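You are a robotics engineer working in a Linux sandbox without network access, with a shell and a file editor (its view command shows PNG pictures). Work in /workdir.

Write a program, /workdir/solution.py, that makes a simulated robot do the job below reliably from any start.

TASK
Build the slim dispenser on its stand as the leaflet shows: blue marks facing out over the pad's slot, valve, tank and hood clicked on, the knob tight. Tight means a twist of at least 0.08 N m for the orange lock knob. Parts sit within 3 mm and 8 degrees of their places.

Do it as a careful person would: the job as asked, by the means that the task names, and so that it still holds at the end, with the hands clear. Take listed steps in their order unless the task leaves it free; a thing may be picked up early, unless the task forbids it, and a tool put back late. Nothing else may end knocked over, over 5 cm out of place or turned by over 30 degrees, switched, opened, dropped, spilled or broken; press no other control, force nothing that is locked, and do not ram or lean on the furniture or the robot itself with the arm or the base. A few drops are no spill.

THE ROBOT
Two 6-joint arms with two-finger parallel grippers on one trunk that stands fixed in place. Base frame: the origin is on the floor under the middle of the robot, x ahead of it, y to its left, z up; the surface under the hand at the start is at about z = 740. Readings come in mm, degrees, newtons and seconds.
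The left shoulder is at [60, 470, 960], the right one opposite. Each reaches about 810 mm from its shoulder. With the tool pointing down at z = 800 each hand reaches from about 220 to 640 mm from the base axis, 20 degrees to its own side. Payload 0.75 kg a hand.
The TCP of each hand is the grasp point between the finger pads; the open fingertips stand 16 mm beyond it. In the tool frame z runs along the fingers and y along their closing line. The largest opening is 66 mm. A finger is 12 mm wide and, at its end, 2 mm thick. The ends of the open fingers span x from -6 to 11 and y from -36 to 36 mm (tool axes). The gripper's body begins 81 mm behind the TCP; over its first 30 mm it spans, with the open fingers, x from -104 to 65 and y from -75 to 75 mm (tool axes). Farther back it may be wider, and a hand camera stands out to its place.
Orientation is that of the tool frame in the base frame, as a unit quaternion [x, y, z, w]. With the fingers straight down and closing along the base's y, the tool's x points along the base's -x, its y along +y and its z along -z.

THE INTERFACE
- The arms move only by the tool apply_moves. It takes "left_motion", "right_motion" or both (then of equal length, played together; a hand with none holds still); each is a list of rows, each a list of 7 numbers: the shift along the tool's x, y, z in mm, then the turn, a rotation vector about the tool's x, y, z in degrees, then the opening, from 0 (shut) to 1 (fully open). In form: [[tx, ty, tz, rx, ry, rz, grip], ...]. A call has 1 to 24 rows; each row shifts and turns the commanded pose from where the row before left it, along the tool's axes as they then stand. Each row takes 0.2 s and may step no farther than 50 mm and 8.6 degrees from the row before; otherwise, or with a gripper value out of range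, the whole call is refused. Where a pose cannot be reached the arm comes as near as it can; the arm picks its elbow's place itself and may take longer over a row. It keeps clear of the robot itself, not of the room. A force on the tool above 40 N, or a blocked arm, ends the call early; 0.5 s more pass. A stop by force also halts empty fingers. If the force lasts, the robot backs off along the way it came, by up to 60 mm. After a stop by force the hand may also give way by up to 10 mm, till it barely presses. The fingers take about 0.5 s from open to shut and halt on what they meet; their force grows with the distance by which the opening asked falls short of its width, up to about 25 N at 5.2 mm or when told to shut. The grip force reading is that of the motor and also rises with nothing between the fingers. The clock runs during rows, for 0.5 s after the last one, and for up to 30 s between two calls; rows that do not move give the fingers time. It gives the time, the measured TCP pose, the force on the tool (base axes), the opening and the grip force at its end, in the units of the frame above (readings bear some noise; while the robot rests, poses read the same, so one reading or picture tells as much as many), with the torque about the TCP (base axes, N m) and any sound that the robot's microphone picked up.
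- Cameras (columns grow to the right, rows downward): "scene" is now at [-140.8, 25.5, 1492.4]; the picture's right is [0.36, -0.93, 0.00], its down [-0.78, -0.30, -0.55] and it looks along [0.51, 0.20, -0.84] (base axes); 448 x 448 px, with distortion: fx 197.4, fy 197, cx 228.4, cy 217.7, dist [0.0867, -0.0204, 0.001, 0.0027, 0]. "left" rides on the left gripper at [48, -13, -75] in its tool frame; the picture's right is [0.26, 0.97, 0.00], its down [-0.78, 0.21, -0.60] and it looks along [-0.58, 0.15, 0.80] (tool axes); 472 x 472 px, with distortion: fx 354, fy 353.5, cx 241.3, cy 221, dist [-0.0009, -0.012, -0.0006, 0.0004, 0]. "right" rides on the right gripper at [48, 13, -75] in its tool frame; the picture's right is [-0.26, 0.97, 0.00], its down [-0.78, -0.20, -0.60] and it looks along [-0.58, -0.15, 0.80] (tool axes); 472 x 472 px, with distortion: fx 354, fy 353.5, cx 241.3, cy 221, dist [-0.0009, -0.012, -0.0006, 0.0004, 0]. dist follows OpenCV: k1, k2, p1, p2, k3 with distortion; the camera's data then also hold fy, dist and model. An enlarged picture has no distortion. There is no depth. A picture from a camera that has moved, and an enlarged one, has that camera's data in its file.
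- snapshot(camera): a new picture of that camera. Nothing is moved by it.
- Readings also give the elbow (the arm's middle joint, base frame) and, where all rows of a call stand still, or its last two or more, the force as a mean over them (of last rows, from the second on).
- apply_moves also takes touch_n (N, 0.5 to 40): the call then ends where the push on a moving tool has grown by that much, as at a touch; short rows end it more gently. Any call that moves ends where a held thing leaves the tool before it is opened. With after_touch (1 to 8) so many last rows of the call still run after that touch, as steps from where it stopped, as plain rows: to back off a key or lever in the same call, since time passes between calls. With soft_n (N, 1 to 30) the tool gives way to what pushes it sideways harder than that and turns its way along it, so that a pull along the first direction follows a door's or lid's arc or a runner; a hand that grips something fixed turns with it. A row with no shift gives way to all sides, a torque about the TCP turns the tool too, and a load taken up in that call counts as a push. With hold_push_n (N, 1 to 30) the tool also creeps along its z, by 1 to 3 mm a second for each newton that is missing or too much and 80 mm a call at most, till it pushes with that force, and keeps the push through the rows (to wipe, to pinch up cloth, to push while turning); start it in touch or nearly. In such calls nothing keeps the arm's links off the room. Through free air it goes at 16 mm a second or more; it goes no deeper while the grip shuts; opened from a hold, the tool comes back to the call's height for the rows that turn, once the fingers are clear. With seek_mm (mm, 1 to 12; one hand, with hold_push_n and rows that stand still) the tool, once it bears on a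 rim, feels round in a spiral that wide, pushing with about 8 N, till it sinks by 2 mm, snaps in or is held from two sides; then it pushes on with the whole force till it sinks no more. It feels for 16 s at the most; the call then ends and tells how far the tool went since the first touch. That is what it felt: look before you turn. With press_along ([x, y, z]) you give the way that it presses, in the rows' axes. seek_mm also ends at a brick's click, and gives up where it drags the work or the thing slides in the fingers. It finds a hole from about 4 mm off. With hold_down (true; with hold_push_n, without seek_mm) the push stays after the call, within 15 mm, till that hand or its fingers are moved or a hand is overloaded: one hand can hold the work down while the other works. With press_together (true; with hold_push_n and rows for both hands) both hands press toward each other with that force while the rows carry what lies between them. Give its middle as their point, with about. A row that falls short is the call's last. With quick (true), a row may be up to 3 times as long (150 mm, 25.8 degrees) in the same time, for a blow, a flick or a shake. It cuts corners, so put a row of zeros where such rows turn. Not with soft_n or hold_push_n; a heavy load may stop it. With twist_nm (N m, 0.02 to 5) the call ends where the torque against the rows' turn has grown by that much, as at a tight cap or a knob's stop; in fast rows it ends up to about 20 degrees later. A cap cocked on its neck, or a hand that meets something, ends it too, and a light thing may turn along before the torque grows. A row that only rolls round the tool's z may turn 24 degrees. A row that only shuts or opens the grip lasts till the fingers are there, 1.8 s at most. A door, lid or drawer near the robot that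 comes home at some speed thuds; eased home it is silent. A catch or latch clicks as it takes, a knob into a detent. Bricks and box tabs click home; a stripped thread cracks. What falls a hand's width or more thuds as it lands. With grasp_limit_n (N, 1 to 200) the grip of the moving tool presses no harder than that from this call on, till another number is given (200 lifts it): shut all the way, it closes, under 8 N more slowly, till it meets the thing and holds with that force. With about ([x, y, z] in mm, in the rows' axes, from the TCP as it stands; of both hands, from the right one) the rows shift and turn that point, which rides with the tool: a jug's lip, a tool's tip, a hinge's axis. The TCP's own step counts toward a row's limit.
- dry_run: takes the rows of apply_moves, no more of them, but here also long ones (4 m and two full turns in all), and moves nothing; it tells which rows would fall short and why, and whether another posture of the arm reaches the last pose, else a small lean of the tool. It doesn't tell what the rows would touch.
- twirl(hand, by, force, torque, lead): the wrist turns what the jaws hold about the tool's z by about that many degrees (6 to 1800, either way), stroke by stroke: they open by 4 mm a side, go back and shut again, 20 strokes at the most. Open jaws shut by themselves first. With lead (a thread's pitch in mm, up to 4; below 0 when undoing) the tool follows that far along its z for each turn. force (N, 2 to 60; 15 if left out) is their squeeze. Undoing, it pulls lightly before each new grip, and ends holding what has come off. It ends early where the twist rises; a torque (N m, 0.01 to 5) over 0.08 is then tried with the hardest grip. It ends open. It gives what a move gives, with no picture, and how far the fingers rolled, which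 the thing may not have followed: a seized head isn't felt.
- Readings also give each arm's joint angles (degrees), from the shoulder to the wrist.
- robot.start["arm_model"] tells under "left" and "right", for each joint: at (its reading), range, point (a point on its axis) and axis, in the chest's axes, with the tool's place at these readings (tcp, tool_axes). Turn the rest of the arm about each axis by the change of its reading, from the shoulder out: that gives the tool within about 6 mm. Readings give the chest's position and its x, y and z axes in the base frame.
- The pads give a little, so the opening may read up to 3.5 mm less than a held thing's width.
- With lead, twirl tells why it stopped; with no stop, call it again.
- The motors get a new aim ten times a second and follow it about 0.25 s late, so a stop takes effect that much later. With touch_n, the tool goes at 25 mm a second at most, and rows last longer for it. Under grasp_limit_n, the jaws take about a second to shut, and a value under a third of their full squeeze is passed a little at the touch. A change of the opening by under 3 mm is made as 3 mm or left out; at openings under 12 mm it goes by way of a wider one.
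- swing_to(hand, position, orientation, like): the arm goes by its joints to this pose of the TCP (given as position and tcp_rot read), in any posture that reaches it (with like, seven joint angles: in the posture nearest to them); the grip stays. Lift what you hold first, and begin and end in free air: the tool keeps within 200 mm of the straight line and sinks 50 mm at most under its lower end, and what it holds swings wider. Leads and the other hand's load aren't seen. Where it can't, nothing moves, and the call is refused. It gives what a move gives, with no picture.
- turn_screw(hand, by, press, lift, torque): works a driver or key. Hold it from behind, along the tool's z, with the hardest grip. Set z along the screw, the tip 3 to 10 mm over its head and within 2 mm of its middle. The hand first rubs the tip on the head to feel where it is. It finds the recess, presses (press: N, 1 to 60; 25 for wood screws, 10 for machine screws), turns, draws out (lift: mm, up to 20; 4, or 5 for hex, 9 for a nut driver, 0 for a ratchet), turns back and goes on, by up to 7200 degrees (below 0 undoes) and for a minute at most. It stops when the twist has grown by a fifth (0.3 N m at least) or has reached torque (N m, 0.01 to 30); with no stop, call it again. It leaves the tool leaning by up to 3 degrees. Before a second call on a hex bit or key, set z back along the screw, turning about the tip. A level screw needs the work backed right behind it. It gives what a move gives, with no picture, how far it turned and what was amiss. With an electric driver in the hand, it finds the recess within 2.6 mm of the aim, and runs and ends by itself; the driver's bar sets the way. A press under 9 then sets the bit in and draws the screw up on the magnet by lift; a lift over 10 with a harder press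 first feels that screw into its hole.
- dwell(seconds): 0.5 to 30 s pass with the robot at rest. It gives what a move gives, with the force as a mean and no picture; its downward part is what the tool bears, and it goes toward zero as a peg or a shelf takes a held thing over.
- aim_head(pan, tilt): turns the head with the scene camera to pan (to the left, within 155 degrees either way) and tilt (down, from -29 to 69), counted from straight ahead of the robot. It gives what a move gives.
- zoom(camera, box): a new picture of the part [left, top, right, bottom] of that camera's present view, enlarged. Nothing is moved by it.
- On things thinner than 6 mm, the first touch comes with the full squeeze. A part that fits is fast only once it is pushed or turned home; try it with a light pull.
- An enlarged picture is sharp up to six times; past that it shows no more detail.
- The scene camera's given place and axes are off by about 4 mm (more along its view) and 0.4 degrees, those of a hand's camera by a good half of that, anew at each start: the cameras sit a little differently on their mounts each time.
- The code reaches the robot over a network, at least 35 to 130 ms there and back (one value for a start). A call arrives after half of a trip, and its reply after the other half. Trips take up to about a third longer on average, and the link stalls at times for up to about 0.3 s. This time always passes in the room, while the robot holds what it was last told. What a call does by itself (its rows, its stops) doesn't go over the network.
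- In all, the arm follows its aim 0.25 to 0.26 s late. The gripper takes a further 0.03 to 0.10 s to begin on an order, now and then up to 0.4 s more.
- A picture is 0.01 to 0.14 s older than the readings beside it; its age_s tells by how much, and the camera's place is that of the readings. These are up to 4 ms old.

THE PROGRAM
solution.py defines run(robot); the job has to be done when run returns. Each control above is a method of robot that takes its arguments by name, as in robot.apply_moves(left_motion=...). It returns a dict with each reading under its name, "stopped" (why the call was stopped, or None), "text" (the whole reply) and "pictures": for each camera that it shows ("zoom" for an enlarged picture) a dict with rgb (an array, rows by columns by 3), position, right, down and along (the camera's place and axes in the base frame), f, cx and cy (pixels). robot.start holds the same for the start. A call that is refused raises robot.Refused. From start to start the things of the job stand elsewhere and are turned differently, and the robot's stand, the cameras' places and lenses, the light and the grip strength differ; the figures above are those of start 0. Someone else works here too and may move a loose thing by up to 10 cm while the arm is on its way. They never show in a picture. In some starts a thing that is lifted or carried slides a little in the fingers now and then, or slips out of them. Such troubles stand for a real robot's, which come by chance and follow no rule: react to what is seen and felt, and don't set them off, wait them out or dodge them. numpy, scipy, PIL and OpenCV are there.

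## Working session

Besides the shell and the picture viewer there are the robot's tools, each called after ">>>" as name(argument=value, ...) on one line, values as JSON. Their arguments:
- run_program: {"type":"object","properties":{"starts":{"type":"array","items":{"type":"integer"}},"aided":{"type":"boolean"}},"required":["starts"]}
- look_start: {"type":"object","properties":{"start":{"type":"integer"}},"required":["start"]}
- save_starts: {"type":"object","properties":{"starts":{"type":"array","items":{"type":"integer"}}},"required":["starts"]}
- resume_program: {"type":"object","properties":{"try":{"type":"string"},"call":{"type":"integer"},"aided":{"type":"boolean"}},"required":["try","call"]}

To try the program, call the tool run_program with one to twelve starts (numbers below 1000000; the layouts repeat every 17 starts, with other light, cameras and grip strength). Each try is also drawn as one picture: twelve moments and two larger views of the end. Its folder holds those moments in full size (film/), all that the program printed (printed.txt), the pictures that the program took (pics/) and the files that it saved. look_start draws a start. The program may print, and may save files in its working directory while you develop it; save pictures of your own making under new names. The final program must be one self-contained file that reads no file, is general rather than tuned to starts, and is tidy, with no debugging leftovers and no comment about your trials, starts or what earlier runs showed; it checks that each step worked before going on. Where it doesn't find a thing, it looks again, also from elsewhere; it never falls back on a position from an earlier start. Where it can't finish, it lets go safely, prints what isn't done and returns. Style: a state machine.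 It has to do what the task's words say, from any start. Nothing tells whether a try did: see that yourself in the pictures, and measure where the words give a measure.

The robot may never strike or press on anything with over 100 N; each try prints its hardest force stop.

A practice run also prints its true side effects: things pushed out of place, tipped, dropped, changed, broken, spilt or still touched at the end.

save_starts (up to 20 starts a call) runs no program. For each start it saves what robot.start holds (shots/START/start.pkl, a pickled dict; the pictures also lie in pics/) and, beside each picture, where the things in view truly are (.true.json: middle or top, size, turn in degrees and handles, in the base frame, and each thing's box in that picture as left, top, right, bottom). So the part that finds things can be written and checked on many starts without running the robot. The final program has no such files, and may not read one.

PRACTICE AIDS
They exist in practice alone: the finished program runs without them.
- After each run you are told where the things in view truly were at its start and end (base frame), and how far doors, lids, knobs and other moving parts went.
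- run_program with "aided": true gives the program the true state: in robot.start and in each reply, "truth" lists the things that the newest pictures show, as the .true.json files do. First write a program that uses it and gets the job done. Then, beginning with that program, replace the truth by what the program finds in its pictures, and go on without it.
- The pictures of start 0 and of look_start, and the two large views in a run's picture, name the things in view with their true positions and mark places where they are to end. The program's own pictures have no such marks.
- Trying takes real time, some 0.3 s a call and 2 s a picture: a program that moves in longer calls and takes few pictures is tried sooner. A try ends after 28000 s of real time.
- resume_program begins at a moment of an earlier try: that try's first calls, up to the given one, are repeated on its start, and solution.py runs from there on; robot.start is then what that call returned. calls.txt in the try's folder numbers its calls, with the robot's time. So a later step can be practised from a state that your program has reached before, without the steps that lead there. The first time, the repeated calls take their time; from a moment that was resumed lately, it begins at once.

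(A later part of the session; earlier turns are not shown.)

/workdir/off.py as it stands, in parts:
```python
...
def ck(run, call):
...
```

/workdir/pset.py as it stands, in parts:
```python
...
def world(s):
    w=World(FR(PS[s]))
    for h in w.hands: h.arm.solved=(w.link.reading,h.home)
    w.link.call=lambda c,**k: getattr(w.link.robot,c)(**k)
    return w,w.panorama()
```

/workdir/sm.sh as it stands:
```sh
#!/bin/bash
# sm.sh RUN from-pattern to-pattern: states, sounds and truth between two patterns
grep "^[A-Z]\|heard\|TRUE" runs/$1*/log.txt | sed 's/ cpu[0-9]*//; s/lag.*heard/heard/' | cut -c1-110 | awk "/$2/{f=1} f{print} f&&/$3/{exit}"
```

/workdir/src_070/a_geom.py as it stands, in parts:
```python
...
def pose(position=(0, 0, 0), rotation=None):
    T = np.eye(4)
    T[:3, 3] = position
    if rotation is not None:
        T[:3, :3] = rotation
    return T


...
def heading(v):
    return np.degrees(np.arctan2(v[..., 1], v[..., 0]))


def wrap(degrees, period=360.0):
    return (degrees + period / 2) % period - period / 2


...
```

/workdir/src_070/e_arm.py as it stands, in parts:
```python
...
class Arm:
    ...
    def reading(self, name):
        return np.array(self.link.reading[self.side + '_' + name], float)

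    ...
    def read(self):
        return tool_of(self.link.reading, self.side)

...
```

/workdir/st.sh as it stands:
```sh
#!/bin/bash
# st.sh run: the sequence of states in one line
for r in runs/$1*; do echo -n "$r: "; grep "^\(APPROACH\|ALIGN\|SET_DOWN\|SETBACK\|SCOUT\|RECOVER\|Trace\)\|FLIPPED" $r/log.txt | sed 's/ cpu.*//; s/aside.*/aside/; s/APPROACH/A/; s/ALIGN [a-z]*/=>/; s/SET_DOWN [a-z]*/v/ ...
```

```bash
cd /workdir; ./st.sh 070_start126; ./sm.sh 070_start126 "APPROACH tank" "LET_GO" | cut -c1-100 | head -120
```

```text
runs/070_start126: A nozzle L 24 35 1.9;=> L 24.3 35 0.1;A pump L 28 25 0.0;=> L 28.0 25 0.0;A valve L 22 35 0.4;=> L 21.9 35 0.1;A tank R 59 20 6.9;SETBACK the tank is not where it was;RECOVER;A tank L 59 20 11.8 aside;v L 60.2 19 7.5 aside;A tank L 56 25 0.0;=> L 56.8 25 0.0;=> L 56.8 25 0.0;=> L 56.8 25 0.0;=> L 56.8 25 0.0;SETBACK the tank does not go in;RECOVER;=> L 56.8 29 0.0;=> L 56.8 29 0.0;=> L 56.8 29 0.0;=> L 56.8 29 0.0;SETBACK the tank does not go in;RECOVER;=> L 56.8 34 0.0;=> L 56.8 34 0.0;=> L 56.8 34 0.0;=> L 56.8 34 0.0;SETBACK the tank does not go in;RECOVER;=> L 56.8 37 0.1;=> L 56.8 37 0.1;=> L 56.8 37 0.1;=> L 56.8 37 0.1;SETBACK the tank does not go in;RECOVER;=> L 56.8 50 0.4;=> L 56.8 50 0.4;=> L 56.8 50 0.4;=> L 56.8 50 0.4;SETBACK the tank does not go in;RECOVER;=> L 56.8 62 0.8;=> L 56.8 62 0.8;=> L 56.8 62 0.8;=> L 56.8 62 0.8;SETBACK the tank does not go in;RECOVER;=> L 56.8 72 1.4;=> L 56.8 72 1.4;=> L 56.8 72 1.4;=> L 56.8 72 1.4;SETBACK the tank does not go in;RECOVER;SETBACK there is no place for the tank;RECOVER;SETBACK there is no place for the tank;RECOVER;SETBACK there is no place for the tank;RECOVER;SETBACK there is no place for the tank;RECOVER;SETBACK there is no place for the tank;RECOVER;SETBACK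 there is no place for the tank;
APPROACH tank right 59 20 6.9 seat #203
   TRUE  body(366, 132, 768, 90)
GRASP #206
   TRUE  body(365, 167, 768, 90)
SETBACK the tank is not where it was
RECOVER #210
SURVEY #210
PLAN #217
APPROACH tank left 59 20 11.8 aside[ 10.  155.   -0.2] #217
GRASP #220
   TRUE  body(365, 168, 768, 90)
LIFT #229
   TRUE  body(364, 168, 802, 90)
CARRY #231
   TRUE  body(319, 225, 881, 90)
   TRUE  body(325, 277, 886, 90)
   TRUE  body(359, 313, 875, 75)
   TRUE  body(404, 333, 865, 54)
   TRUE  body(448, 332, 859, 30)
   TRUE  body(482, 293, 850, 0)
SET_DOWN tank left 60.2 19 7.5 aside[ 10. 155.  -0.] #244
RELEASE tank [155.7 -36.4  76.2] 1 #251
SURVEY #253
   TRUE  body(484, 296, 816, 0)
PLAN #260
APPROACH tank left 56 25 0.0 seat #260
GRASP #263
LIFT #272
   TRUE  body(483, 295, 848, 0)
CARRY #274
   TRUE  body(470, 252, 879, 10)
   TRUE  body(462, 203, 929, 11)
   TRUE  body(472, 140, 946, 1)
ALIGN tank left 56.8 25 0.0 seat #283
   TRUE  body(471, 141, 944, 1)
   TRUE  body(470, 139, 935, 0)
   TRUE  body(470, 142, 878, 0)
   TRUE  body(470, 142, 877, 0)
   TRUE  body(470, 141, 871, 1)
   TRUE  body(470, 141, 870, 1)
   TRUE  body(470, 143, 865, 1)
INSERT tank [ 0.5 12.6  1.2] 1 #299
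   TRUE  body(470, 139, 861, 1)
ALIGN tank left 56.8 25 0.0 seat #308
   TRUE  body(471, 140, 866, 1)
   TRUE  body(471, 139, 867, 1)
   TRUE  body(471, 143, 868, 0)
   TRUE  body(470, 141, 866, 1)
INSERT tank [ 1.4 13.4  1.3] 1 #320
   TRUE  body(468, 141, 862, 2)
ALIGN tank left 56.8 25 0.0 seat #330
   TRUE  body(468, 141, 867, 2)
   TRUE  body(468, 140, 867, 2)
   TRUE  body(467, 139, 869, 1)
   TRUE  body(467, 139, 868, 0)
   TRUE  body(468, 139, 868, 1)
INSERT tank [ 0.7 16.4  0.9] 1 #342
   TRUE  body(469, 140, 868, 1)
ALIGN tank left 56.8 25 0.0 seat #350
   TRUE  body(468, 140, 871, 1)
   TRUE  body(469, 139, 872, 1)
   TRUE  body(469, 138, 869, 1)
INSERT tank [ 0.9 17.4  1.7] 1 #362
   TRUE  body(466, 138, 868, 2)
   TRUE  body(466, 139, 868, 2)
SETBACK the tank does not go in
RECOVER #370
LIFT #372
   TRUE  body(467, 136, 937, 3)
CARRY #374
   TRUE  body(470, 138, 948, 2)
ALIGN tank left 56.8 29 0.0 seat #379
   TRUE  body(470, 138, 950, 2)
   TRUE  body(469, 143, 935, 1)
   TRUE  body(470, 143, 878, 1)
   TRUE  body(471, 143, 878, 1)
   TRUE  body(469, 142, 870, 1)
   TRUE  body(469, 143, 870, 1)
   TRUE  body(471, 143, 864, 1)
INSERT tank [ 0.1 13.   0.9] 1 #393
   TRUE  body(471, 143, 861, 1)
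ALIGN tank left 56.8 29 0.0 seat #403
   TRUE  body(472, 143, 866, 1)
   TRUE  body(472, 143, 867, 1)
   TRUE  body(472, 144, 867, 1)
   TRUE  body(471, 145, 865, 1)
INSERT tank [ 0.3 14.   0.9] 1 #414
   TRUE  body(471, 144, 861, 2)
ALIGN tank left 56.8 29 0.0 seat #424
   TRUE  body(471, 145, 865, 1)
   TRUE  body(471, 144, 865, 1)
   TRUE  body(471, 144, 866, 1)
INSERT tank [ 1.3 16.1  0.7] 1 #433
   TRUE  body(470, 144, 860, 2)
ALIGN tank left 56.8 29 0.0 seat #444
   TRUE  body(470, 143, 864, 2)
   TRUE  body(470, 143, 865, 2)
   TRUE  body(471, 144, 865, 2)
INSERT tank [ 0.7 15.4  1.1] 1 #453
   TRUE  body(469, 145, 860, 3)
SETBACK the tank does not go in
RECOVER #463
LIFT #465
   TRUE  body(470, 144, 937, 2)
CARRY #467
   TRUE  body(472, 144, 946, 1)
   TRUE  body(471, 144, 946, 1)
ALIGN tank left 56.8 34 0.0 seat #472
   TRUE  body(472, 144, 947, 1)
   TRUE  body(471, 141, 935, 1)
   TRUE  body(470, 143, 879, 0)
   TRUE  body(469, 140, 870, 0)
   TRUE  body(469, 140, 864, 0)
INSERT tank [ 0.8 12.6  1.3] 1 #486
   TRUE  body(470, 140, 860, 0)
ALIGN tank left 56.8 34 0.0 seat #497
   TRUE  body(471, 140, 865, 1)
   TRUE  body(471, 140, 865, 0)
   TRUE  body(469, 142, 869, 0)
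   TRUE  body(468, 142, 868, 0)
```

View /workdir/runs/070_start126/film.png

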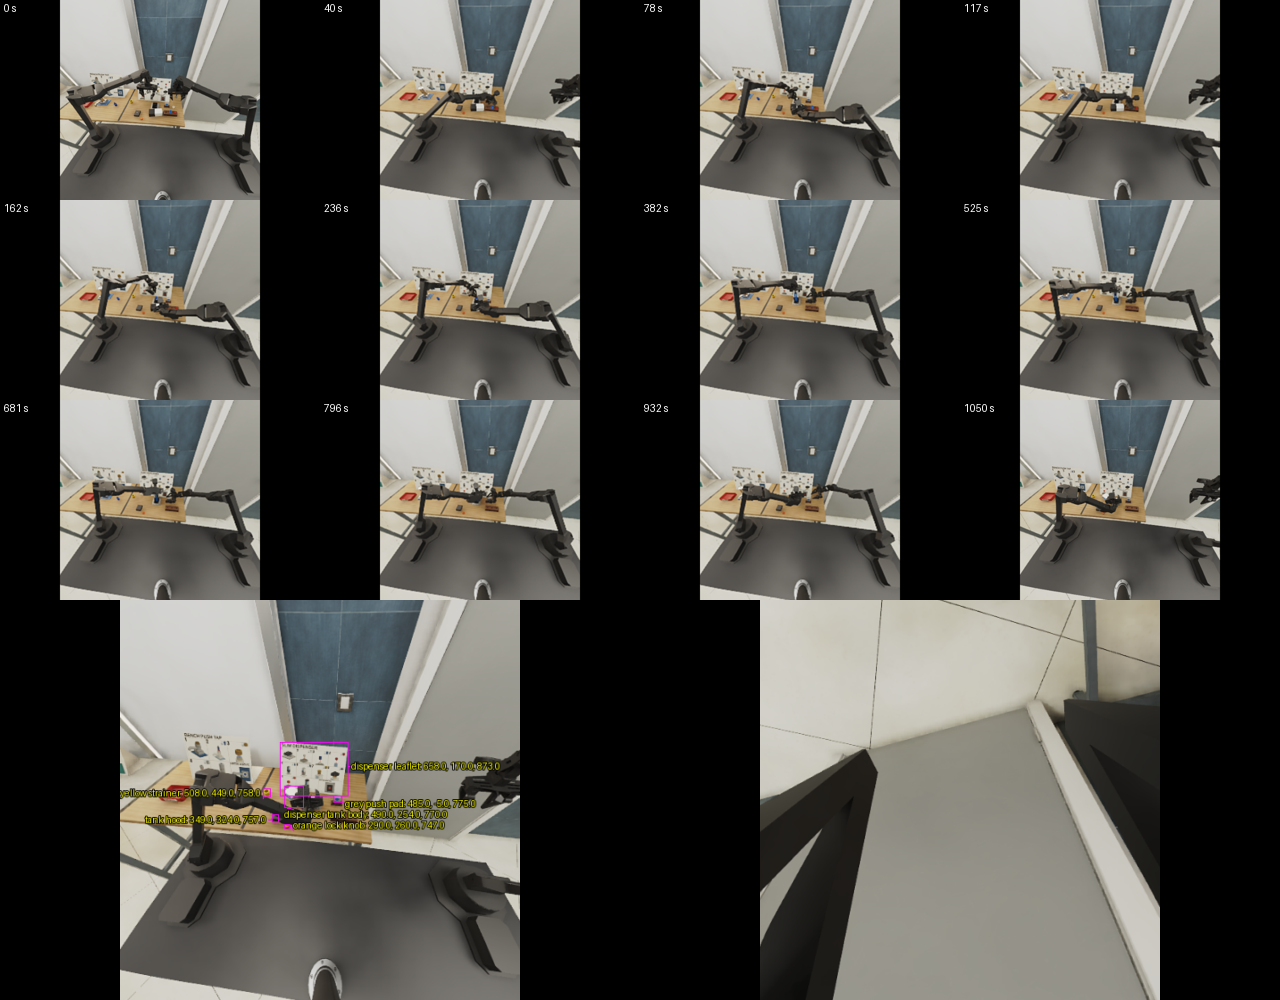

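```bash
cd /workdir && awk '/^ALIGN tank.*#283/{f=1} f{print} /^ALIGN tank.*#330/{exit}' runs/070_start126/log.txt | cut -c1-200 | sed 's/  */ /g' | head -90
```

```text
ALIGN tank left 56.8 25 0.0 seat cpu99 #283
 TRUE body(471, 141, 944, 1)
 103 True tank s=0.75 p=0.92 v=0.72 d=[-0. 0. -0. 0. 0. 0.] seat[ 1.3 1.7 92.8] [0.5 0.1 0.3] inhand[ 0.2 -0. 0. ] [0.1 0.2 0. ]
 103 None stand 
 104 True tank s=0.78 p=0.96 v=0.86 d=[ 3.9 -2.7 -2. 0.8 -0.2 -1.1] seat[ 2. 2.4 91.6] [ 1. -0. 0.1] inhand[ 0.2 -0. 0. ] [0. 0.1 0. ]
 104 True stand s=0.82 p=0.97 v=0.79 d=[ 1.2 0.3 -1. -0.6 -0. -0.9] 
 t376 l2 at[464.6 131.8 994. ] lag[ 1.3 4.7 8. -0.8 -0.8 0.2] F[ 2.9 -3.5 0.1] w55.3 
 TRUE body(470, 139, 935, 0)
 105 True tank s=0.71 p=0.88 v=0.72 d=[-0. 0. -0. -0. 0. -0.] seat[-1. -1.6 83.2] [ 0.2 -0.1 -0.2] inhand[ 0.2 -0. -0. ] [0. 0.1 0. ]
 105 None stand 
 106 True tank s=0.75 p=0.99 v=0.87 d=[ 1.6 0.1 -0.1 0.3 -0.4 -2. ] seat[ 0.4 -1.3 83.1] [ 0.4 -0.3 -1.1] inhand[ 0.2 -0. -0. ] [0. 0.1 0. ]
 106 True stand s=0.81 p=0.99 v=0.72 d=[ 0.2 0.7 -0.1 -0.2 0.1 -0.1] 
 t380 l10 at[464.9 133.9 936.4] lag[ 1.6 4.4 -4.5 0.1 0.1 0.6] F[-0.2 -0.7 0.5] w55.3 
 TRUE body(470, 142, 878, 0)
 107 True tank s=0.71 p=0.83 v=0.72 d=[ 0.4 0.1 -0.1 0.1 -0.6 0.1] seat[ 0.6 1. 25.7] [ 0.3 -0.2 -0.2] inhand[ 0.3 -0. -0. ] [0. 0. 0.]
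 107 None stand 
 TRUE body(470, 142, 877, 0)
 108 True tank s=0.84 p=1.00 v=0.93 d=[ 0.4 0.7 0.4 0.4 -0.1 -2.1] seat[ 1. 1.9 26.1] [ 0.5 -0.2 -1.7] inhand[ 0.2 -0. -0. ] [ 0. -0. 0.]
 108 True stand s=0.80 p=0.99 v=0.73 d=[ 0.2 0.1 -0.2 -0.2 -0. 0.1] 
 t382 l2 at[464.7 133.5 929.8] lag[-1.4 0.4 -4.9 0.4 -0.1 0.1] F[ 0.6 -0.2 0.6] w55.3 
 TRUE body(470, 141, 871, 1)
 109 True tank s=0.70 p=0.83 v=0.72 d=[ 0.3 0.1 -0.1 0.1 -0.5 0.1] seat[ 0.1 -0.3 19.6] [-0.3 0.1 -0. ] inhand[ 0.3 -0. -0. ] [ 0. -0.1 0. ]
 109 None stand 
 TRUE body(470, 141, 870, 1)
 110 True tank s=0.85 p=0.99 v=0.92 d=[ 0.6 0.4 -0.6 -0.5 0.3 -2.2] seat[ 0.1 -0.3 19.3] [-0.4 0.2 -1.1] inhand[ 0.3 -0. -0. ] [ 0. -0.1 0. ]
 110 True stand s=0.80 p=1.00 v=0.67 d=[ 0. 0.2 0.3 -0.1 -0. 0.1] 
 t384 l2 at[464.9 134.6 923.7] lag[-1.8 -0.4 -5. 0.2 -0. -0.3] F[ 0.3 -0.5 0.6] w55.3 
 TRUE body(470, 143, 865, 1)
 111 True tank s=0.69 p=0.83 v=0.72 d=[ 0.2 0.1 -0. 0.1 -0.4 0.1] seat[ 0.6 1.5 13.1] [-0.1 0.1 -0.6] inhand[ 0.3 -0. -0. ] [ 0. -0.1 0. ]
 111 None stand 
 112 True tank s=0.86 p=1.00 v=0.91 d=[-0.4 0.4 0.1 -0.5 0.2 -1.3] seat[ 0.1 1.5 13.3] [-0.3 0.2 -1.1] inhand[ 0.3 -0. -0. ] [ 0. -0.1 0. ]
 112 True stand s=0.83 p=0.96 v=0.60 d=[-0.5 0.3 0.2 0.1 -0. 0.2] 
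 t386 l1 at[464.8 134.6 923.2] lag[-2.6 -1.3 -4.5 0.1 -0. -0.2] F[ 0.6 -0.5 -0.7] w55.3 
 t387 l1 at[465.1 132.1 923.1] lag[-0.2 -4.6 0. -0.4 -0.4 -0.5] F[-2. 2.9 -1.6] w55.3 
INSERT tank [ 0.5 12.6 1.2] 1 cpu103 #299
 t388 l1 at[465.7 131.1 921.1] lag[ 0. -4.5 0.2 -0.4 -0.4 -0.5] F[-2.2 2.6 -1.4] w55.3 
 t389 l1 at[465.4 131.1 921.1] lag[-0.2 -4. 2.6 -0.5 -0.5 -0.6] F[-2.2 3. -2.7] w55.3 
 t390 l1 at[465.5 130.8 921.4] lag[ 0.7 -3. 1.2 -0.4 -0.5 -0.5] F[-2.2 2.4 -0.5] w55.3 
 t391 l4 at[465.8 130.4 919.5] lag[ -4.1 4.9 -11.7 1.1 1.1 0.4] F[ 1.8 -1. 4.9] w55.3 
 TRUE body(470, 139, 861, 1)
 113 True tank s=0.69 p=0.83 v=0.72 d=[ 0.3 0.1 -0.1 0. -0.4 0.1] seat[ 0.3 -1.9 8.9] [ 0.1 0.5 -0.7] inhand[ 0.3 0. -0. ] [-0. -0.6 -0. ]
 114 True tank s=0.67 p=0.83 v=0.72 d=[ 0. 0. -0. 0. -0. 0.] seat[ 0.3 -1.8 8.9] [ 0.1 0.5 -0.7] inhand[0.3 0. 0. ] [-0.1 -0.6 -0. ]
 114 None stand 
 115 True tank s=0.85 p=1.00 v=0.91 d=[ 0.3 0. 0.6 -0.4 0.3 -1.5] seat[ 0.1 -2.4 9.3] [-0.2 0.7 -1.6] inhand[ 0.3 -0.1 -0.1] [ 0.3 -0.5 0.3]
 115 True stand s=0.81 p=1.00 v=0.47 d=[ 0. -0.1 0.1 0. -0.1 0.2] 
 t394 l4 at[466.1 130.7 919.8] lag[ 1.3 0.3 4.2 -0.5 -0.6 0.1] F[-0.5 -0.6 -1.7] w55.3 
 t395 l2 at[466.5 130.8 924.9] lag[ 1. -2.3 9.2 -0.9 -1. -0.3] F[-1.3 1.1 -2.6] w55.3 
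ALIGN tank left 56.8 25 0.0 seat cpu105 #308
 TRUE body(471, 140, 866, 1)
 116 True tank s=0.69 p=0.80 v=0.72 d=[ 0.1 0.1 -0.1 0.1 -0.1 0.3] seat[ 0. -1.2 14.7] [ 0.2 1. -1. ] inhand[ 0.3 -0.1 -0.1] [ 0.2 -0.5 0.2]
 116 None stand 
 TRUE body(471, 139, 867, 1)
 117 True tank s=0.84 p=1.00 v=0.91 d=[ 0.4 0.3 0.2 -0.3 0.1 -1.2] seat[ 0.1 -1.3 14.8] [ 0.1 1.1 -1.5] inhand[ 0.3 -0.1 -0.1] [ 0.3 -0.5 0.4]
 117 True stand s=0.80 p=1.00 v=0.62 d=[-0.3 -0. -0.2 -0. -0. 0.2] 
 t398 l1 at[466.2 133.3 927. ] lag[-3. -1.3 8.9 -0.6 -1.1 -0.3] F[ 2.5 -2.5 -0.8] w55.3 
 TRUE body(471, 143, 868, 0)
 118 True tank s=0.69 p=0.82 v=0.72 d=[ 0.1 0.1 -0.1 0.1 -0.1 0.4] seat[ 2.5 0.8 17. ] [-0.2 -0. 0.4] inhand[ 0.3 -0.1 -0.1] [ 0.3 -0.5 0.3]
 118 None stand 
 119 True tank s=0.84 p=0.99 v=0.92 d=[ 0.2 1.4 -0.7 0.2 0. -3. ] seat[ 2.5 1.5 16.5] [-0.2 -0. -0.9] inhand[ 0.3 -0.1 -0.1] [ 0.4 -0.5 0.5]
 119 True stand s=0.81 p=1.00 v=0.63 d=[-0.2 -0. -0. 0. -0. 0.2] 
 t400 l2 at[464. 132.2 924.9] lag[-3.6 -1.5 6.3 -0.5 -0.9 -0.3] F[ 1.3 -0.9 -1.1] w55.3 
 TRUE body(470, 141, 866, 1)
 120 True tank s=0.68 p=0.83 v=0.72 d=[ 0.1 0.1 -0. 0.1 -0.1 0.5] seat[ 1.1 0.3 14.4] [-0.2 -0.3 -0.9] inhand[ 0.3 -0.1 -0.1] [ 0.4 -0.5 0.4]
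 120 None stand 
 121 True tank s=0.83 p=1.00 v=0.91 d=[ 0.6 -0. 0.3 -0. -0. -1.4] seat[ 1.4 0.3 14.6] [-0.2 -0.3 -1.2] inhand[ 0.3 -0.1 -0.1] [ 0.4 -0.5 0.5]
 121 True stand s=0.81 p=1.00 v=0.61 d=[-0.2 0.1 0. 0.1 -0. 0.2] 
 t402 l1 at[463.5 132.7 923.8] lag[-4.5 -2.2 8.1 -0.6 -0.9 -0.2] F[ 3.1 -2.5 -1.5] w55.3 
 t403 l1 at[463.3 132.7 923.9] lag[-5.3 -3.3 6.3 -0.6 -0.7 -0.3] F[ 4.1 -2. -1. ] w55.3 
 t404 l1 at[463. 132.3 923.7] lag[-6. -3.9 5.9 -0.7 -0.5 -0.5] F[ 3.3 -3.2 0.3] w55.3 
 t404 l1 at[462.9 132.3 923.7] lag[-7.3 -4.9 5.3 -0.6 -0.5 -0.4] F[ 4.6 -2.8 -0.3] w55.3 
INSERT tank [ 1.4 13.4 1.3] 1 cpu108 #320
 t405 l1 at[462.3 131.6 922.1] lag[-8.2 -4.6 2.5 -0.6 -0.2 -0.5] F[ 5. -2.3 -0.5] w55.3 
 t406 l1 at[462.1 131.6 922. ] lag[-9.4 -4.9 1.6 -0.6 -0.1 -0.5] F[ 4.8 -2.6 0. ] w55.3 
 t407 l1 at[461.1 131.4 920.6] lag[-9.7 -4.9 1.8 -0.6 -0. -0.5] F[ 5.8 -2.4 1.9] w55.3 
 t408 l1 at[460.6 131.6 920.7] lag[-9.9 -5.1 -0.1 -0.4 0.2 -0.4] F[ 6. -1.5 1.3] w55.3 
 t409 l4 at[460.4 131.9 920.8] lag[ -5.1 3.2 -13.6 1.1 1.4 0.3] F[1.6 0.2 7. ] w55.3 
 TRUE body(468, 141, 862, 2)
 122 True tank s=0.69 p=0.85 v=0.73 d=[ 0.6 0.3 -0. 0.2 -0.6 0.7] seat[ 2. 0.4 10.6] [-0.2 -2. -0.4] inhand[ 0.2 0. -0. ] [-0. -1.1 0. ]
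 123 True tank s=0.69 p=0.85 v=0.73 d=[-0. -0. -0. -0. -0. 0.] seat[ 2. 0.4 10.6] [-0.2 -2. -0.3] inhand[ 0.2 0. -0. ] [-0. -1.1 -0. ]
 123 None stand 
 124 True tank s=0.82 p=1.00 v=0.91 d=[ 0.2 0.3 0.2 0.1 0.1 -1.7] seat[ 1.9 0.3 10.6] [-0.3 -2. -1.2] inhand[ 0.2 -0.1 -0. ] [ 0.3 -1.1 0.4]
 124 True stand s=0.79 p=1.00 v=0.54 d=[-0.2 0. -0. 0.1 0. 0.2] 
 t412 l4 at[460.6 132.1 921. ] lag[-0.1 -0.7 4.3 -0.7 -0.7 -0.2] F[ 0.8 0.7 -2.2] w55.3 
 t413 l2 at[460.6 132. 925.2] lag[-2.4 -5.8 6.9 -0.7 -0.9 -0.8] F[ 0.2 1.2 -2.4] w55.3 
ALIGN tank left 56.8 25 0.0 seat cpu109 #330
```

```bash
cd /workdir && ls runs/070_start126/pics | sed -n '300,306p'; ls runs/070_start126/ | grep -v "^v" ; python vs.py 070_start126 109 110 112 115 c4 s470; cat src/f_belief.py
```

```text
331_zoom.png
333_zoom.json
333_zoom.png
334_zoom.json
334_zoom.png
341_zoom.json
341_zoom.png
calls.txt
ck
film
film.png
fits.pkl
log.txt
pics
printed.txt
solution.py


# --------------------------------------------------------------------------- what is known, and how well

def lever(arm):
    """Carries a shift and turn over to a point that lies `arm` away."""
    M = np.eye(6)
    M[:3, 3:] = np.radians(np.cross(arm, np.eye(3)))
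    return M


def spread(mm, degrees):
    return np.diag(np.r_[np.ones(3) * mm, np.ones(3) * degrees] ** 2)


class Belief:
    """One Kalman filter over the errors of all frames: cameras, joints, tools and things."""

    def __init__(self):
        self.frames, self.cover = [], np.zeros((0, 0))

    def enrol(self, frame, cover):
        self.frames.append(frame)
        self.cover = np.pad(self.cover, (0, 6))
        self.cover[-6:, -6:] = cover
        return slice(len(self.cover) - 6, len(self.cover))

    def slopes(self, frame, pivot):
        """How a frame shifts and turns at the pivot with each of the errors."""
        J = np.zeros((6, len(self.cover)))
        while isinstance(frame, Frame):
            J[:, frame.slot] = frame.slopes(pivot)
            frame = frame.parent
        return J

    def between(self, frame, other, pivot):
        J = self.slopes(frame, pivot) - self.slopes(other, pivot)
        return J, J @ self.cover @ J.T

    def absorb(self, frame, view, shape, fit):
        """Takes in a fit of the shape that belongs to the frame."""
        middle = apply(fit.pose, shape.middle)
        ray, depth = unit(middle - view.eye), np.linalg.norm(middle - view.eye)
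        floor = spread(0.15, np.degrees(0.15 / shape.radius))
        floor[:3, :3] += np.outer(ray, ray) * (0.12 * depth / shape.radius) ** 2
        damping = np.linalg.inv(np.eye(6) + fit.weight @ floor)
        weight, pull = damping @ fit.weight, damping @ fit.pull
        J, cover = self.between(frame, view.frame, middle)
        gain = self.cover @ J.T @ np.linalg.inv(np.eye(6) + weight @ cover)
        seen, done = inv(view.camera) @ fit.pose, np.zeros(len(self.cover))
        for _ in range(3):
            step = gain @ (weight @ (change(shape, frame.pose, view.camera @ seen) + J @ done) + pull) - done
            for each in self.frames:
                each.correct(step[each.slot])
            done += step
        self.cover -= gain @ weight @ J @ self.cover
        self.cover = (self.cover + self.cover.T) / 2


class Frame:
    """A pose relative to a parent (None: the base frame) whose error the belief tracks, in its own axes."""

    def __init__(self, belief, local, parent, cover):
        self.belief, self.local, self.parent = belief, local, parent
        self.slot = belief.enrol(self, cover)

    @property
    def pose(self):
        return self.local if self.parent is None else self.parent.pose @ self.local

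    def slopes(self, pivot):
        T = self.pose
        return lever(pivot - T[:3, 3]) @ np.kron(np.eye(2), T[:3, :3])

    def correct(self, step):
        self.local = self.local @ pose(step[:3], turn(step[3:]))

    def loosen(self, cover, pivot):
        """Adds doubt, given in the base frame's axes about the pivot."""
        own = np.linalg.inv(self.slopes(pivot))
        self.belief.cover[self.slot, self.slot] += own @ cover @ own.T

    def fade(self, share):
        self.belief.cover[self.slot] *= share
        self.belief.cover[:, self.slot] *= share

    def hang_on(self, parent):
        """Makes the frame go along with another parent from now on."""
        T, belief = self.pose, self.belief
        rows = np.linalg.solve(self.slopes(T[:3, 3]), belief.between(self, parent, T[:3, 3])[0])
        belief.cover[self.slot] = rows @ belief.cover
        belief.cover[:, self.slot] = belief.cover @ rows.T
        self.parent, self.local = parent, T if parent is None else inv(parent.pose) @ T


class Joints(Frame):
    """The tool as the joint readings place it, once each joint's own offset is added. The fingertips are off by only
    some mm, so the offsets of shoulder and elbow are small, and that of the waist tends to make up for the forearm's."""

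    DOUBT = np.diag([1.0, 0.45, 0.55, 0.0, 1.8, 3.2]) ** 2 + np.outer(*[[-1.0, 0, 0, 3.3, 0, 0]] * 2)

    def __init__(self, belief, arm):
        super().__init__(belief, None, None, self.DOUBT)
        self.arm, self.offsets, self.known = arm, np.zeros(6), (None, None)

    @property
    def pose(self):
        q = self.arm.q + self.offsets
        if not np.array_equal(q, self.known[0]):
            self.known = q, self.arm.chain.tool(q)
        return self.known[1]

    def slopes(self, pivot):
        return lever(pivot - self.pose[:3, 3]) @ self.arm.chain.jacobian(self.arm.q + self.offsets)

    def correct(self, step):
        self.offsets = self.offsets + step

    def distrust(self):
        """Forgets how well the offsets were known."""
        self.fade(0.0)
        self.belief.cover[self.slot, self.slot] = 0.6 * self.DOUBT


class Thing(Frame):
    def __init__(self, belief, name, kind):
        super().__init__(belief, np.eye(4), None, np.zeros((6, 6)))
        self.name, self.kind, self.shape, self.found = name, kind, kind.shape, False
        self.misses = 0                 # the number of views in a row that should have shown it and did not
        self.scores = {}                # how well it last fitted in each camera
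        self.sure = 0.0                 # how clearly it has been seen which way round it lies; 1 settles that

    @property
    def middle(self):
        return apply(self.pose, self.shape.middle)

    @property
    def corners(self):
        low, high = self.shape.low, self.shape.high
        return apply(self.pose, [(x, y, z) for x in (low[0], high[0]) for y in (low[1], high[1]) for z in (low[2], high[2])])

    def put(self, T, cover, parent=None):
        """Forgets what was known and starts anew from this pose."""
        self.parent, self.local, self.found = parent, T if parent is None else inv(parent.pose) @ T, True
        self.misses = 0
        self.fade(0.0)
        self.loosen(cover, self.middle)

    def lose(self, T):
        """Gives the thing up for lost, with the pose that it last had."""
        self.put(T, spread(0, 0))
        self.found = False
```

View /tmp/a.png

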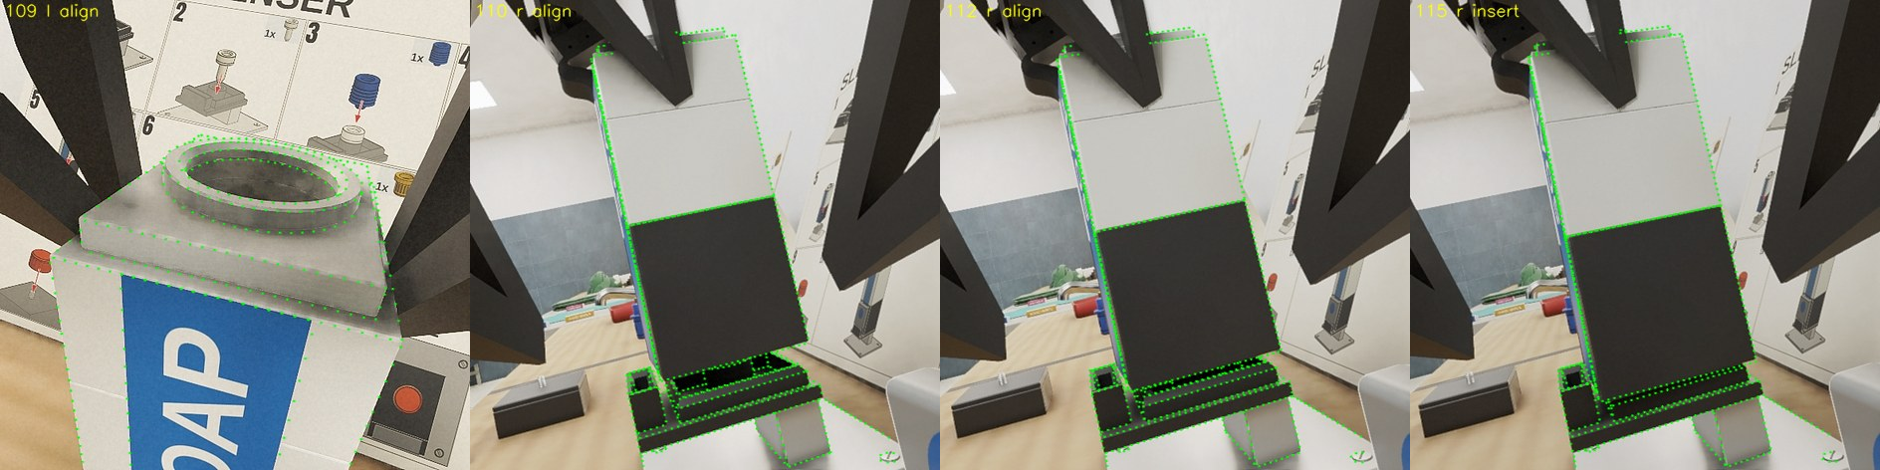

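```bash
cd /workdir && cat t66.py | head -30; sed -n '120,200p' hook.py; cat > t70.py <<'E'
exec(open('off.py').read())
log=lambda *a: None
np.set_printoptions(precision=2)
import re
for run in sorted(glob.glob('runs/0[67]*_start*')):
    s=int(run.split('start')[1])
    if s%17!=7 or int(run[5:8])<65: continue
    run=run[5:]
    for f in sorted(glob.glob(f'runs/{run}/ck/[0-9]*_insert_*'))[:60]:
        n=f.split('/')[-1]
        if 'tank' not in n and 'valve' not in n: continue
        try: b=ck(run,int(n[:4]))
        except Exception as e: print(run,n,e); continue
        w=b.world
        print(run,n,[(h.joints.offsets, np.sqrt(np.diag(w.belief.cover)[h.joints.slot])) for h in w.hands][0], w.hands[1].joints.offsets, 'stand',w.stand.pose[:3,3], heading(w.stand.pose[:3,0]).round(2))
        if 'tank' in n: break
E
python t70.py
```

```text
exec(open('off.py').read())
log=lambda *a: None
def show(run,call,sides=(0,1)):
    b=ck(run,call); w=b.world
    return ' | '.join(f'{h.side[0]} {h.joints.offsets} sd{np.sqrt(np.diag(w.belief.cover)[h.joints.slot])}' for h in [w.hands[i] for i in sides])
for call in (38,73,128,197,399):
    print(call,show('069_start109',call,(1,)))
for d in sorted(glob.glob('runs/06[569]_*')):
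    call=max(int(f.split('/')[-1][:4]) for f in glob.glob(d+'/ck/[0-9]*'))
    try: b=ck(d[5:],call)
    except Exception as e: continue
    print(d[5:], *[h.joints.offsets for h in b.world.hands])
    try: b.run()
    except _Stop: pass
    setattr(Builder, name, f)
_cm = World.check_way
def _cm2(self, view, th, bl, fit):
    T = th.pose; _cm(self, view, th, bl, fit)
    if gap(T, th.pose)[1] > 90: log('      FLIPPED', th.name)
World.check_way = _cm2

_rm = World.rematch
def _rm2(self, view, th, bl, fit):
    note, dots = view.note, list(view.dots); r = _rm(self, view, th, bl, fit)
    if r is fit: view.note, view.dots = note + ' (rematched)', dots
    else: log('      SLID', th.name, round(fit.likeness, 2), round(r.likeness, 2), change(th.shape, fit.pose, r.pose)); _SB.append(f'slid {th.name} {fit.likeness:.2f}>{r.likeness:.2f} {np.linalg.norm(change(th.shape, fit.pose, r.pose)[:3]):.0f}mm')
    return r
World.rematch = _rm2

# ---- checkpoints for resume_program
_CALLS = [0]
class _Counting:
    def __init__(self, robot): self._r = robot
    def __getattr__(self, n):
        v = getattr(self._r, n)
        if n in ('start', 'Refused') or not callable(v): return v
        def f(*a, **k):
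            _CALLS[0] += 1; return v(*a, **k)
        return f
def _shared():
    d = {'K' + n: k for n, k in dict(FIXTURES, **PARTS, neighbour=NEIGHBOUR).items()}
    d.update({'S' + n[1:]: k.shape for n, k in list(d.items())})
    d.update({'C' + n: c for n, c in globals().items() if isinstance(c, type)})
    return d
def _save(b, state):
    ids = {id(v): k for k, v in _shared().items()}
    ids[id(b.world.link.robot)] = 'robot'; ids[id(b.refusal)] = 'refusal'; ids[id(b.link.reading)] = 'reading'
    class P(_pk.Pickler):
        def persistent_id(self, o): return ids.get(id(o))
        def reducer_override(self, o):
            if 'C' + type(o).__name__ in ids.values() and not isinstance(o, (type, BaseException)):
                return object.__new__, (type(o),), {k: v for k, v in o.__dict__.items() if k not in ('solved', 'trouble', 'view')}
            return NotImplemented
    _os.makedirs('ck', exist_ok=True)
    with open(f'ck/{_CALLS[0]:04d}_{state}_{b.todo[0] if b.todo else ""}.pkl', 'wb') as f: P(f).dump(b)
    _pk.dump({k: v for k, v in b.link.reading.items() if k != 'pictures'}, open(f.name.replace('ck/', 'ck/r'), 'wb'))
def load(robot, run, call):
    import glob
    name = sorted(glob.glob(f'/workdir/runs/{run}*/ck/{call:04d}_*'), key=_os.path.getmtime)[-1]
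    d = dict(_shared(), robot=robot, refusal=robot.Refused, reading=None)
    class U(_pk.Unpickler):
        def persistent_load(self, k): return d[k]
    b = U(open(name, 'rb')).load(); b.trouble = None; 'snaps' in b.link.__dict__ and b.link.__dict__.setdefault('catches', b.link.snaps - b.link.pops + b.unheard); b.__dict__.setdefault('unseen', 0); b.__dict__.setdefault('vain', 0); b.__dict__.setdefault('rechecks', 0); b.__dict__.setdefault('showings', {}); [h.__dict__.setdefault('landed', np.eye(4)) for h in b.world.hands]; b.move and b.move.__dict__.setdefault('path', ()); [t.__dict__.setdefault(k, 0) for t in b.world.things.values() for k in ('misses',)]; [t.__dict__.setdefault('sure', float(getattr(t, 'marked', 0))) for t in b.world.things.values()]; [t.__dict__.setdefault('scores', {}) for t in b.world.things.values()]; _CALLS[0] = call
    b.link.reading = robot.start if 'left_position' in robot.start else robot.dwell(seconds=0.5)
    for h in b.world.hands: h.arm.solved = (None, None)
    return b, name.split('/')[-1][5:].rsplit('_', 1)[0]
RESUME = None
def run(robot):
    robot = _Counting(robot)
    if RESUME:
        b, state = load(robot, *RESUME); _B[0] = b; log('RESUMED', state)
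        b.wake = getattr(b, state)
    else:
        b = _B[0] = Builder(robot)
    b.now = ''
    try: main(b)
    except Exception as e: log(_tb.format_exc()); print('EXC', repr(e)[:200])
    print('catches', b.link.catches, 'twists', np.round(b.twists, 2).tolist()[-6:], 'strokes', len(b.heights), len(b.twists))
    if _SB: print('SETBACKS', *_SB, sep=' | ')
    _flush(); _pk.dump(_REC, open('fits.pkl', 'wb'))
def tru(b, keys=('body','hood','knob')):
    t = b.link.reading.get('truth') or []
    t = t.get('things', []) if isinstance(t, dict) else t
    return ' '.join(f"{k}:{th['centre'][0]:.0f},{th['centre'][1]:.0f},{th['centre'][2]:.0f}/{th['yaw']:.0f}/{th['tilt']}" for k in keys for th in t if k in th['name'])
066_start92 0164_insert_valve.pkl (array([-1.03,  0.28, -0.46,  1.68,  2.06, -0.55]), array([0.17, 0.22, 0.38, 0.25, 0.28, 0.4 ])) [ 2.44  0.08 -0.01 -5.95 -0.62  2.36] stand [468.04 140.32 740.05] 0.38
066_start92 0243_insert_tank.pkl (array([-1.02,  0.31, -0.5 ,  1.77,  2.08, -0.58]), array([0.14, 0.2 , 0.35, 0.21, 0.25, 0.35])) [ 2.51  0.11  0.01 -6.19 -0.5   2.58] stand [467.77 140.08 740.14] 0.3
068_start109 0370_insert_tank.pkl (array([-1.01,  0.12, -0.12,  1.86,  1.9 , -0.69]), array([0.16, 0.19, 0.32, 0.18, 0.21, 0.32])) [ 2.85  0.3  -0.33 -7.36 -1.18  2.71] stand [467.47 140.4  739.95] 0.28
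069_start109 0417_insert_tank.pkl (array([-1.38,  0.02,  0.04,  1.99,  2.04, -1.53]), array([0.17, 0.16, 0.24, 0.15, 0.17, 0.29])) [ 2.76  1.05 -2.56 -2.88  0.87 -0.7 ] stand [467.5  142.85 740.08] 0.09
070_start126 0175_insert_valve.pkl (array([-1.29,  0.22, -0.18,  2.15,  1.66, -0.85]), array([0.24, 0.19, 0.32, 0.29, 0.29, 0.44])) [ 2.19  0.11 -0.25 -5.78 -1.11  1.83] stand [469.34 141.57 739.92] 0.73
070_start126 0299_insert_tank.pkl (array([-1.04,  0.13, -0.15,  1.58,  1.81, -0.64]), array([0.15, 0.16, 0.25, 0.17, 0.2 , 0.32])) [ 2.65  0.33 -0.05 -5.76 -1.02  2.23] stand [467.49 141.3  739.85] 0.66
```

```bash
cd /workdir && cat > t71.py <<'E'
exec(open('off.py').read())
log=lambda *a: None
np.set_printoptions(precision=1)
def truth(b,key):
    t=b.link.reading.get('truth') or []
    t=t.get('things',[]) if isinstance(t,dict) else t
    return next((x for x in t if key in x['name']),None)
for run in sorted(glob.glob('runs/'+sys.argv[1]+'*')):
    run=run[5:]; out=[]
    for f in sorted(glob.glob(f'runs/{run}/ck/[0-9]*_insert_'+sys.argv[2]+'*'))[:int(sys.argv[3])]:
        n=f.split('/')[-1]; b=ck(run,int(n[:4])); p=b.world.things[sys.argv[2]]; t=truth(b,dict(tank='body').get(sys.argv[2],sys.argv[2]))
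        out.append(f"{int(n[:4])}: bel {wrap(heading(p.pose[:3,0]),180):.1f} st {heading(b.world.stand.pose[:3,0]):.1f} true {t and wrap(t['yaw']+90,180)}")
    print(run,b.hand.side,*out,sep=' | ')
print(t)
E
python t71.py 070 tank 8
```

```text
070_start117 | left | 280: bel 0.3 st -0.3 true 0.0 | 287: bel 0.6 st -0.3 true 1.0
070_start118 | right | 321: bel 0.7 st 0.4 true 1.0
070_start119 | left | 341: bel -0.2 st 0.3 true 0.0
070_start120 | left | 288: bel -0.2 st 0.1 true -1.0
070_start121 | left | 283: bel 0.4 st -0.0 true 0.0
070_start122 | right | 269: bel 0.8 st 0.7 true 0.0
070_start123 | left | 297: bel -0.5 st -0.2 true 0.0
070_start124 | right | 249: bel -0.0 st -0.5 true 1.0
070_start125 | left | 278: bel 1.1 st 0.7 true 1.0 | 298: bel 0.8 st 0.7 true 1.0
070_start126 | left | 299: bel -0.4 st 0.7 true 3.0 | 320: bel -0.3 st 0.8 true 5.0 | 342: bel 0.2 st 1.1 true 8.0 | 362: bel -0.2 st 1.3 true 9.0 | 393: bel -0.3 st -1.2 true 4.0 | 414: bel -0.5 st -1.3 true 4.0 | 433: bel -0.7 st -1.3 true 3.0 | 453: bel -0.5 st -1.4 true 3.0
070_start127 | right | 264: bel -0.3 st -0.4 true 0.0
070_start128 | right | 249: bel 0.5 st 0.1 true 1.0
{'name': 'dispenser tank body', 'centre': [471.0, 40.0, 864.0], 'size': [56.0, 66.0, 152.0], 'yaw': -89.0, 'tilt': 1, 'foot_top_z': [787.0, 940.0]}
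```

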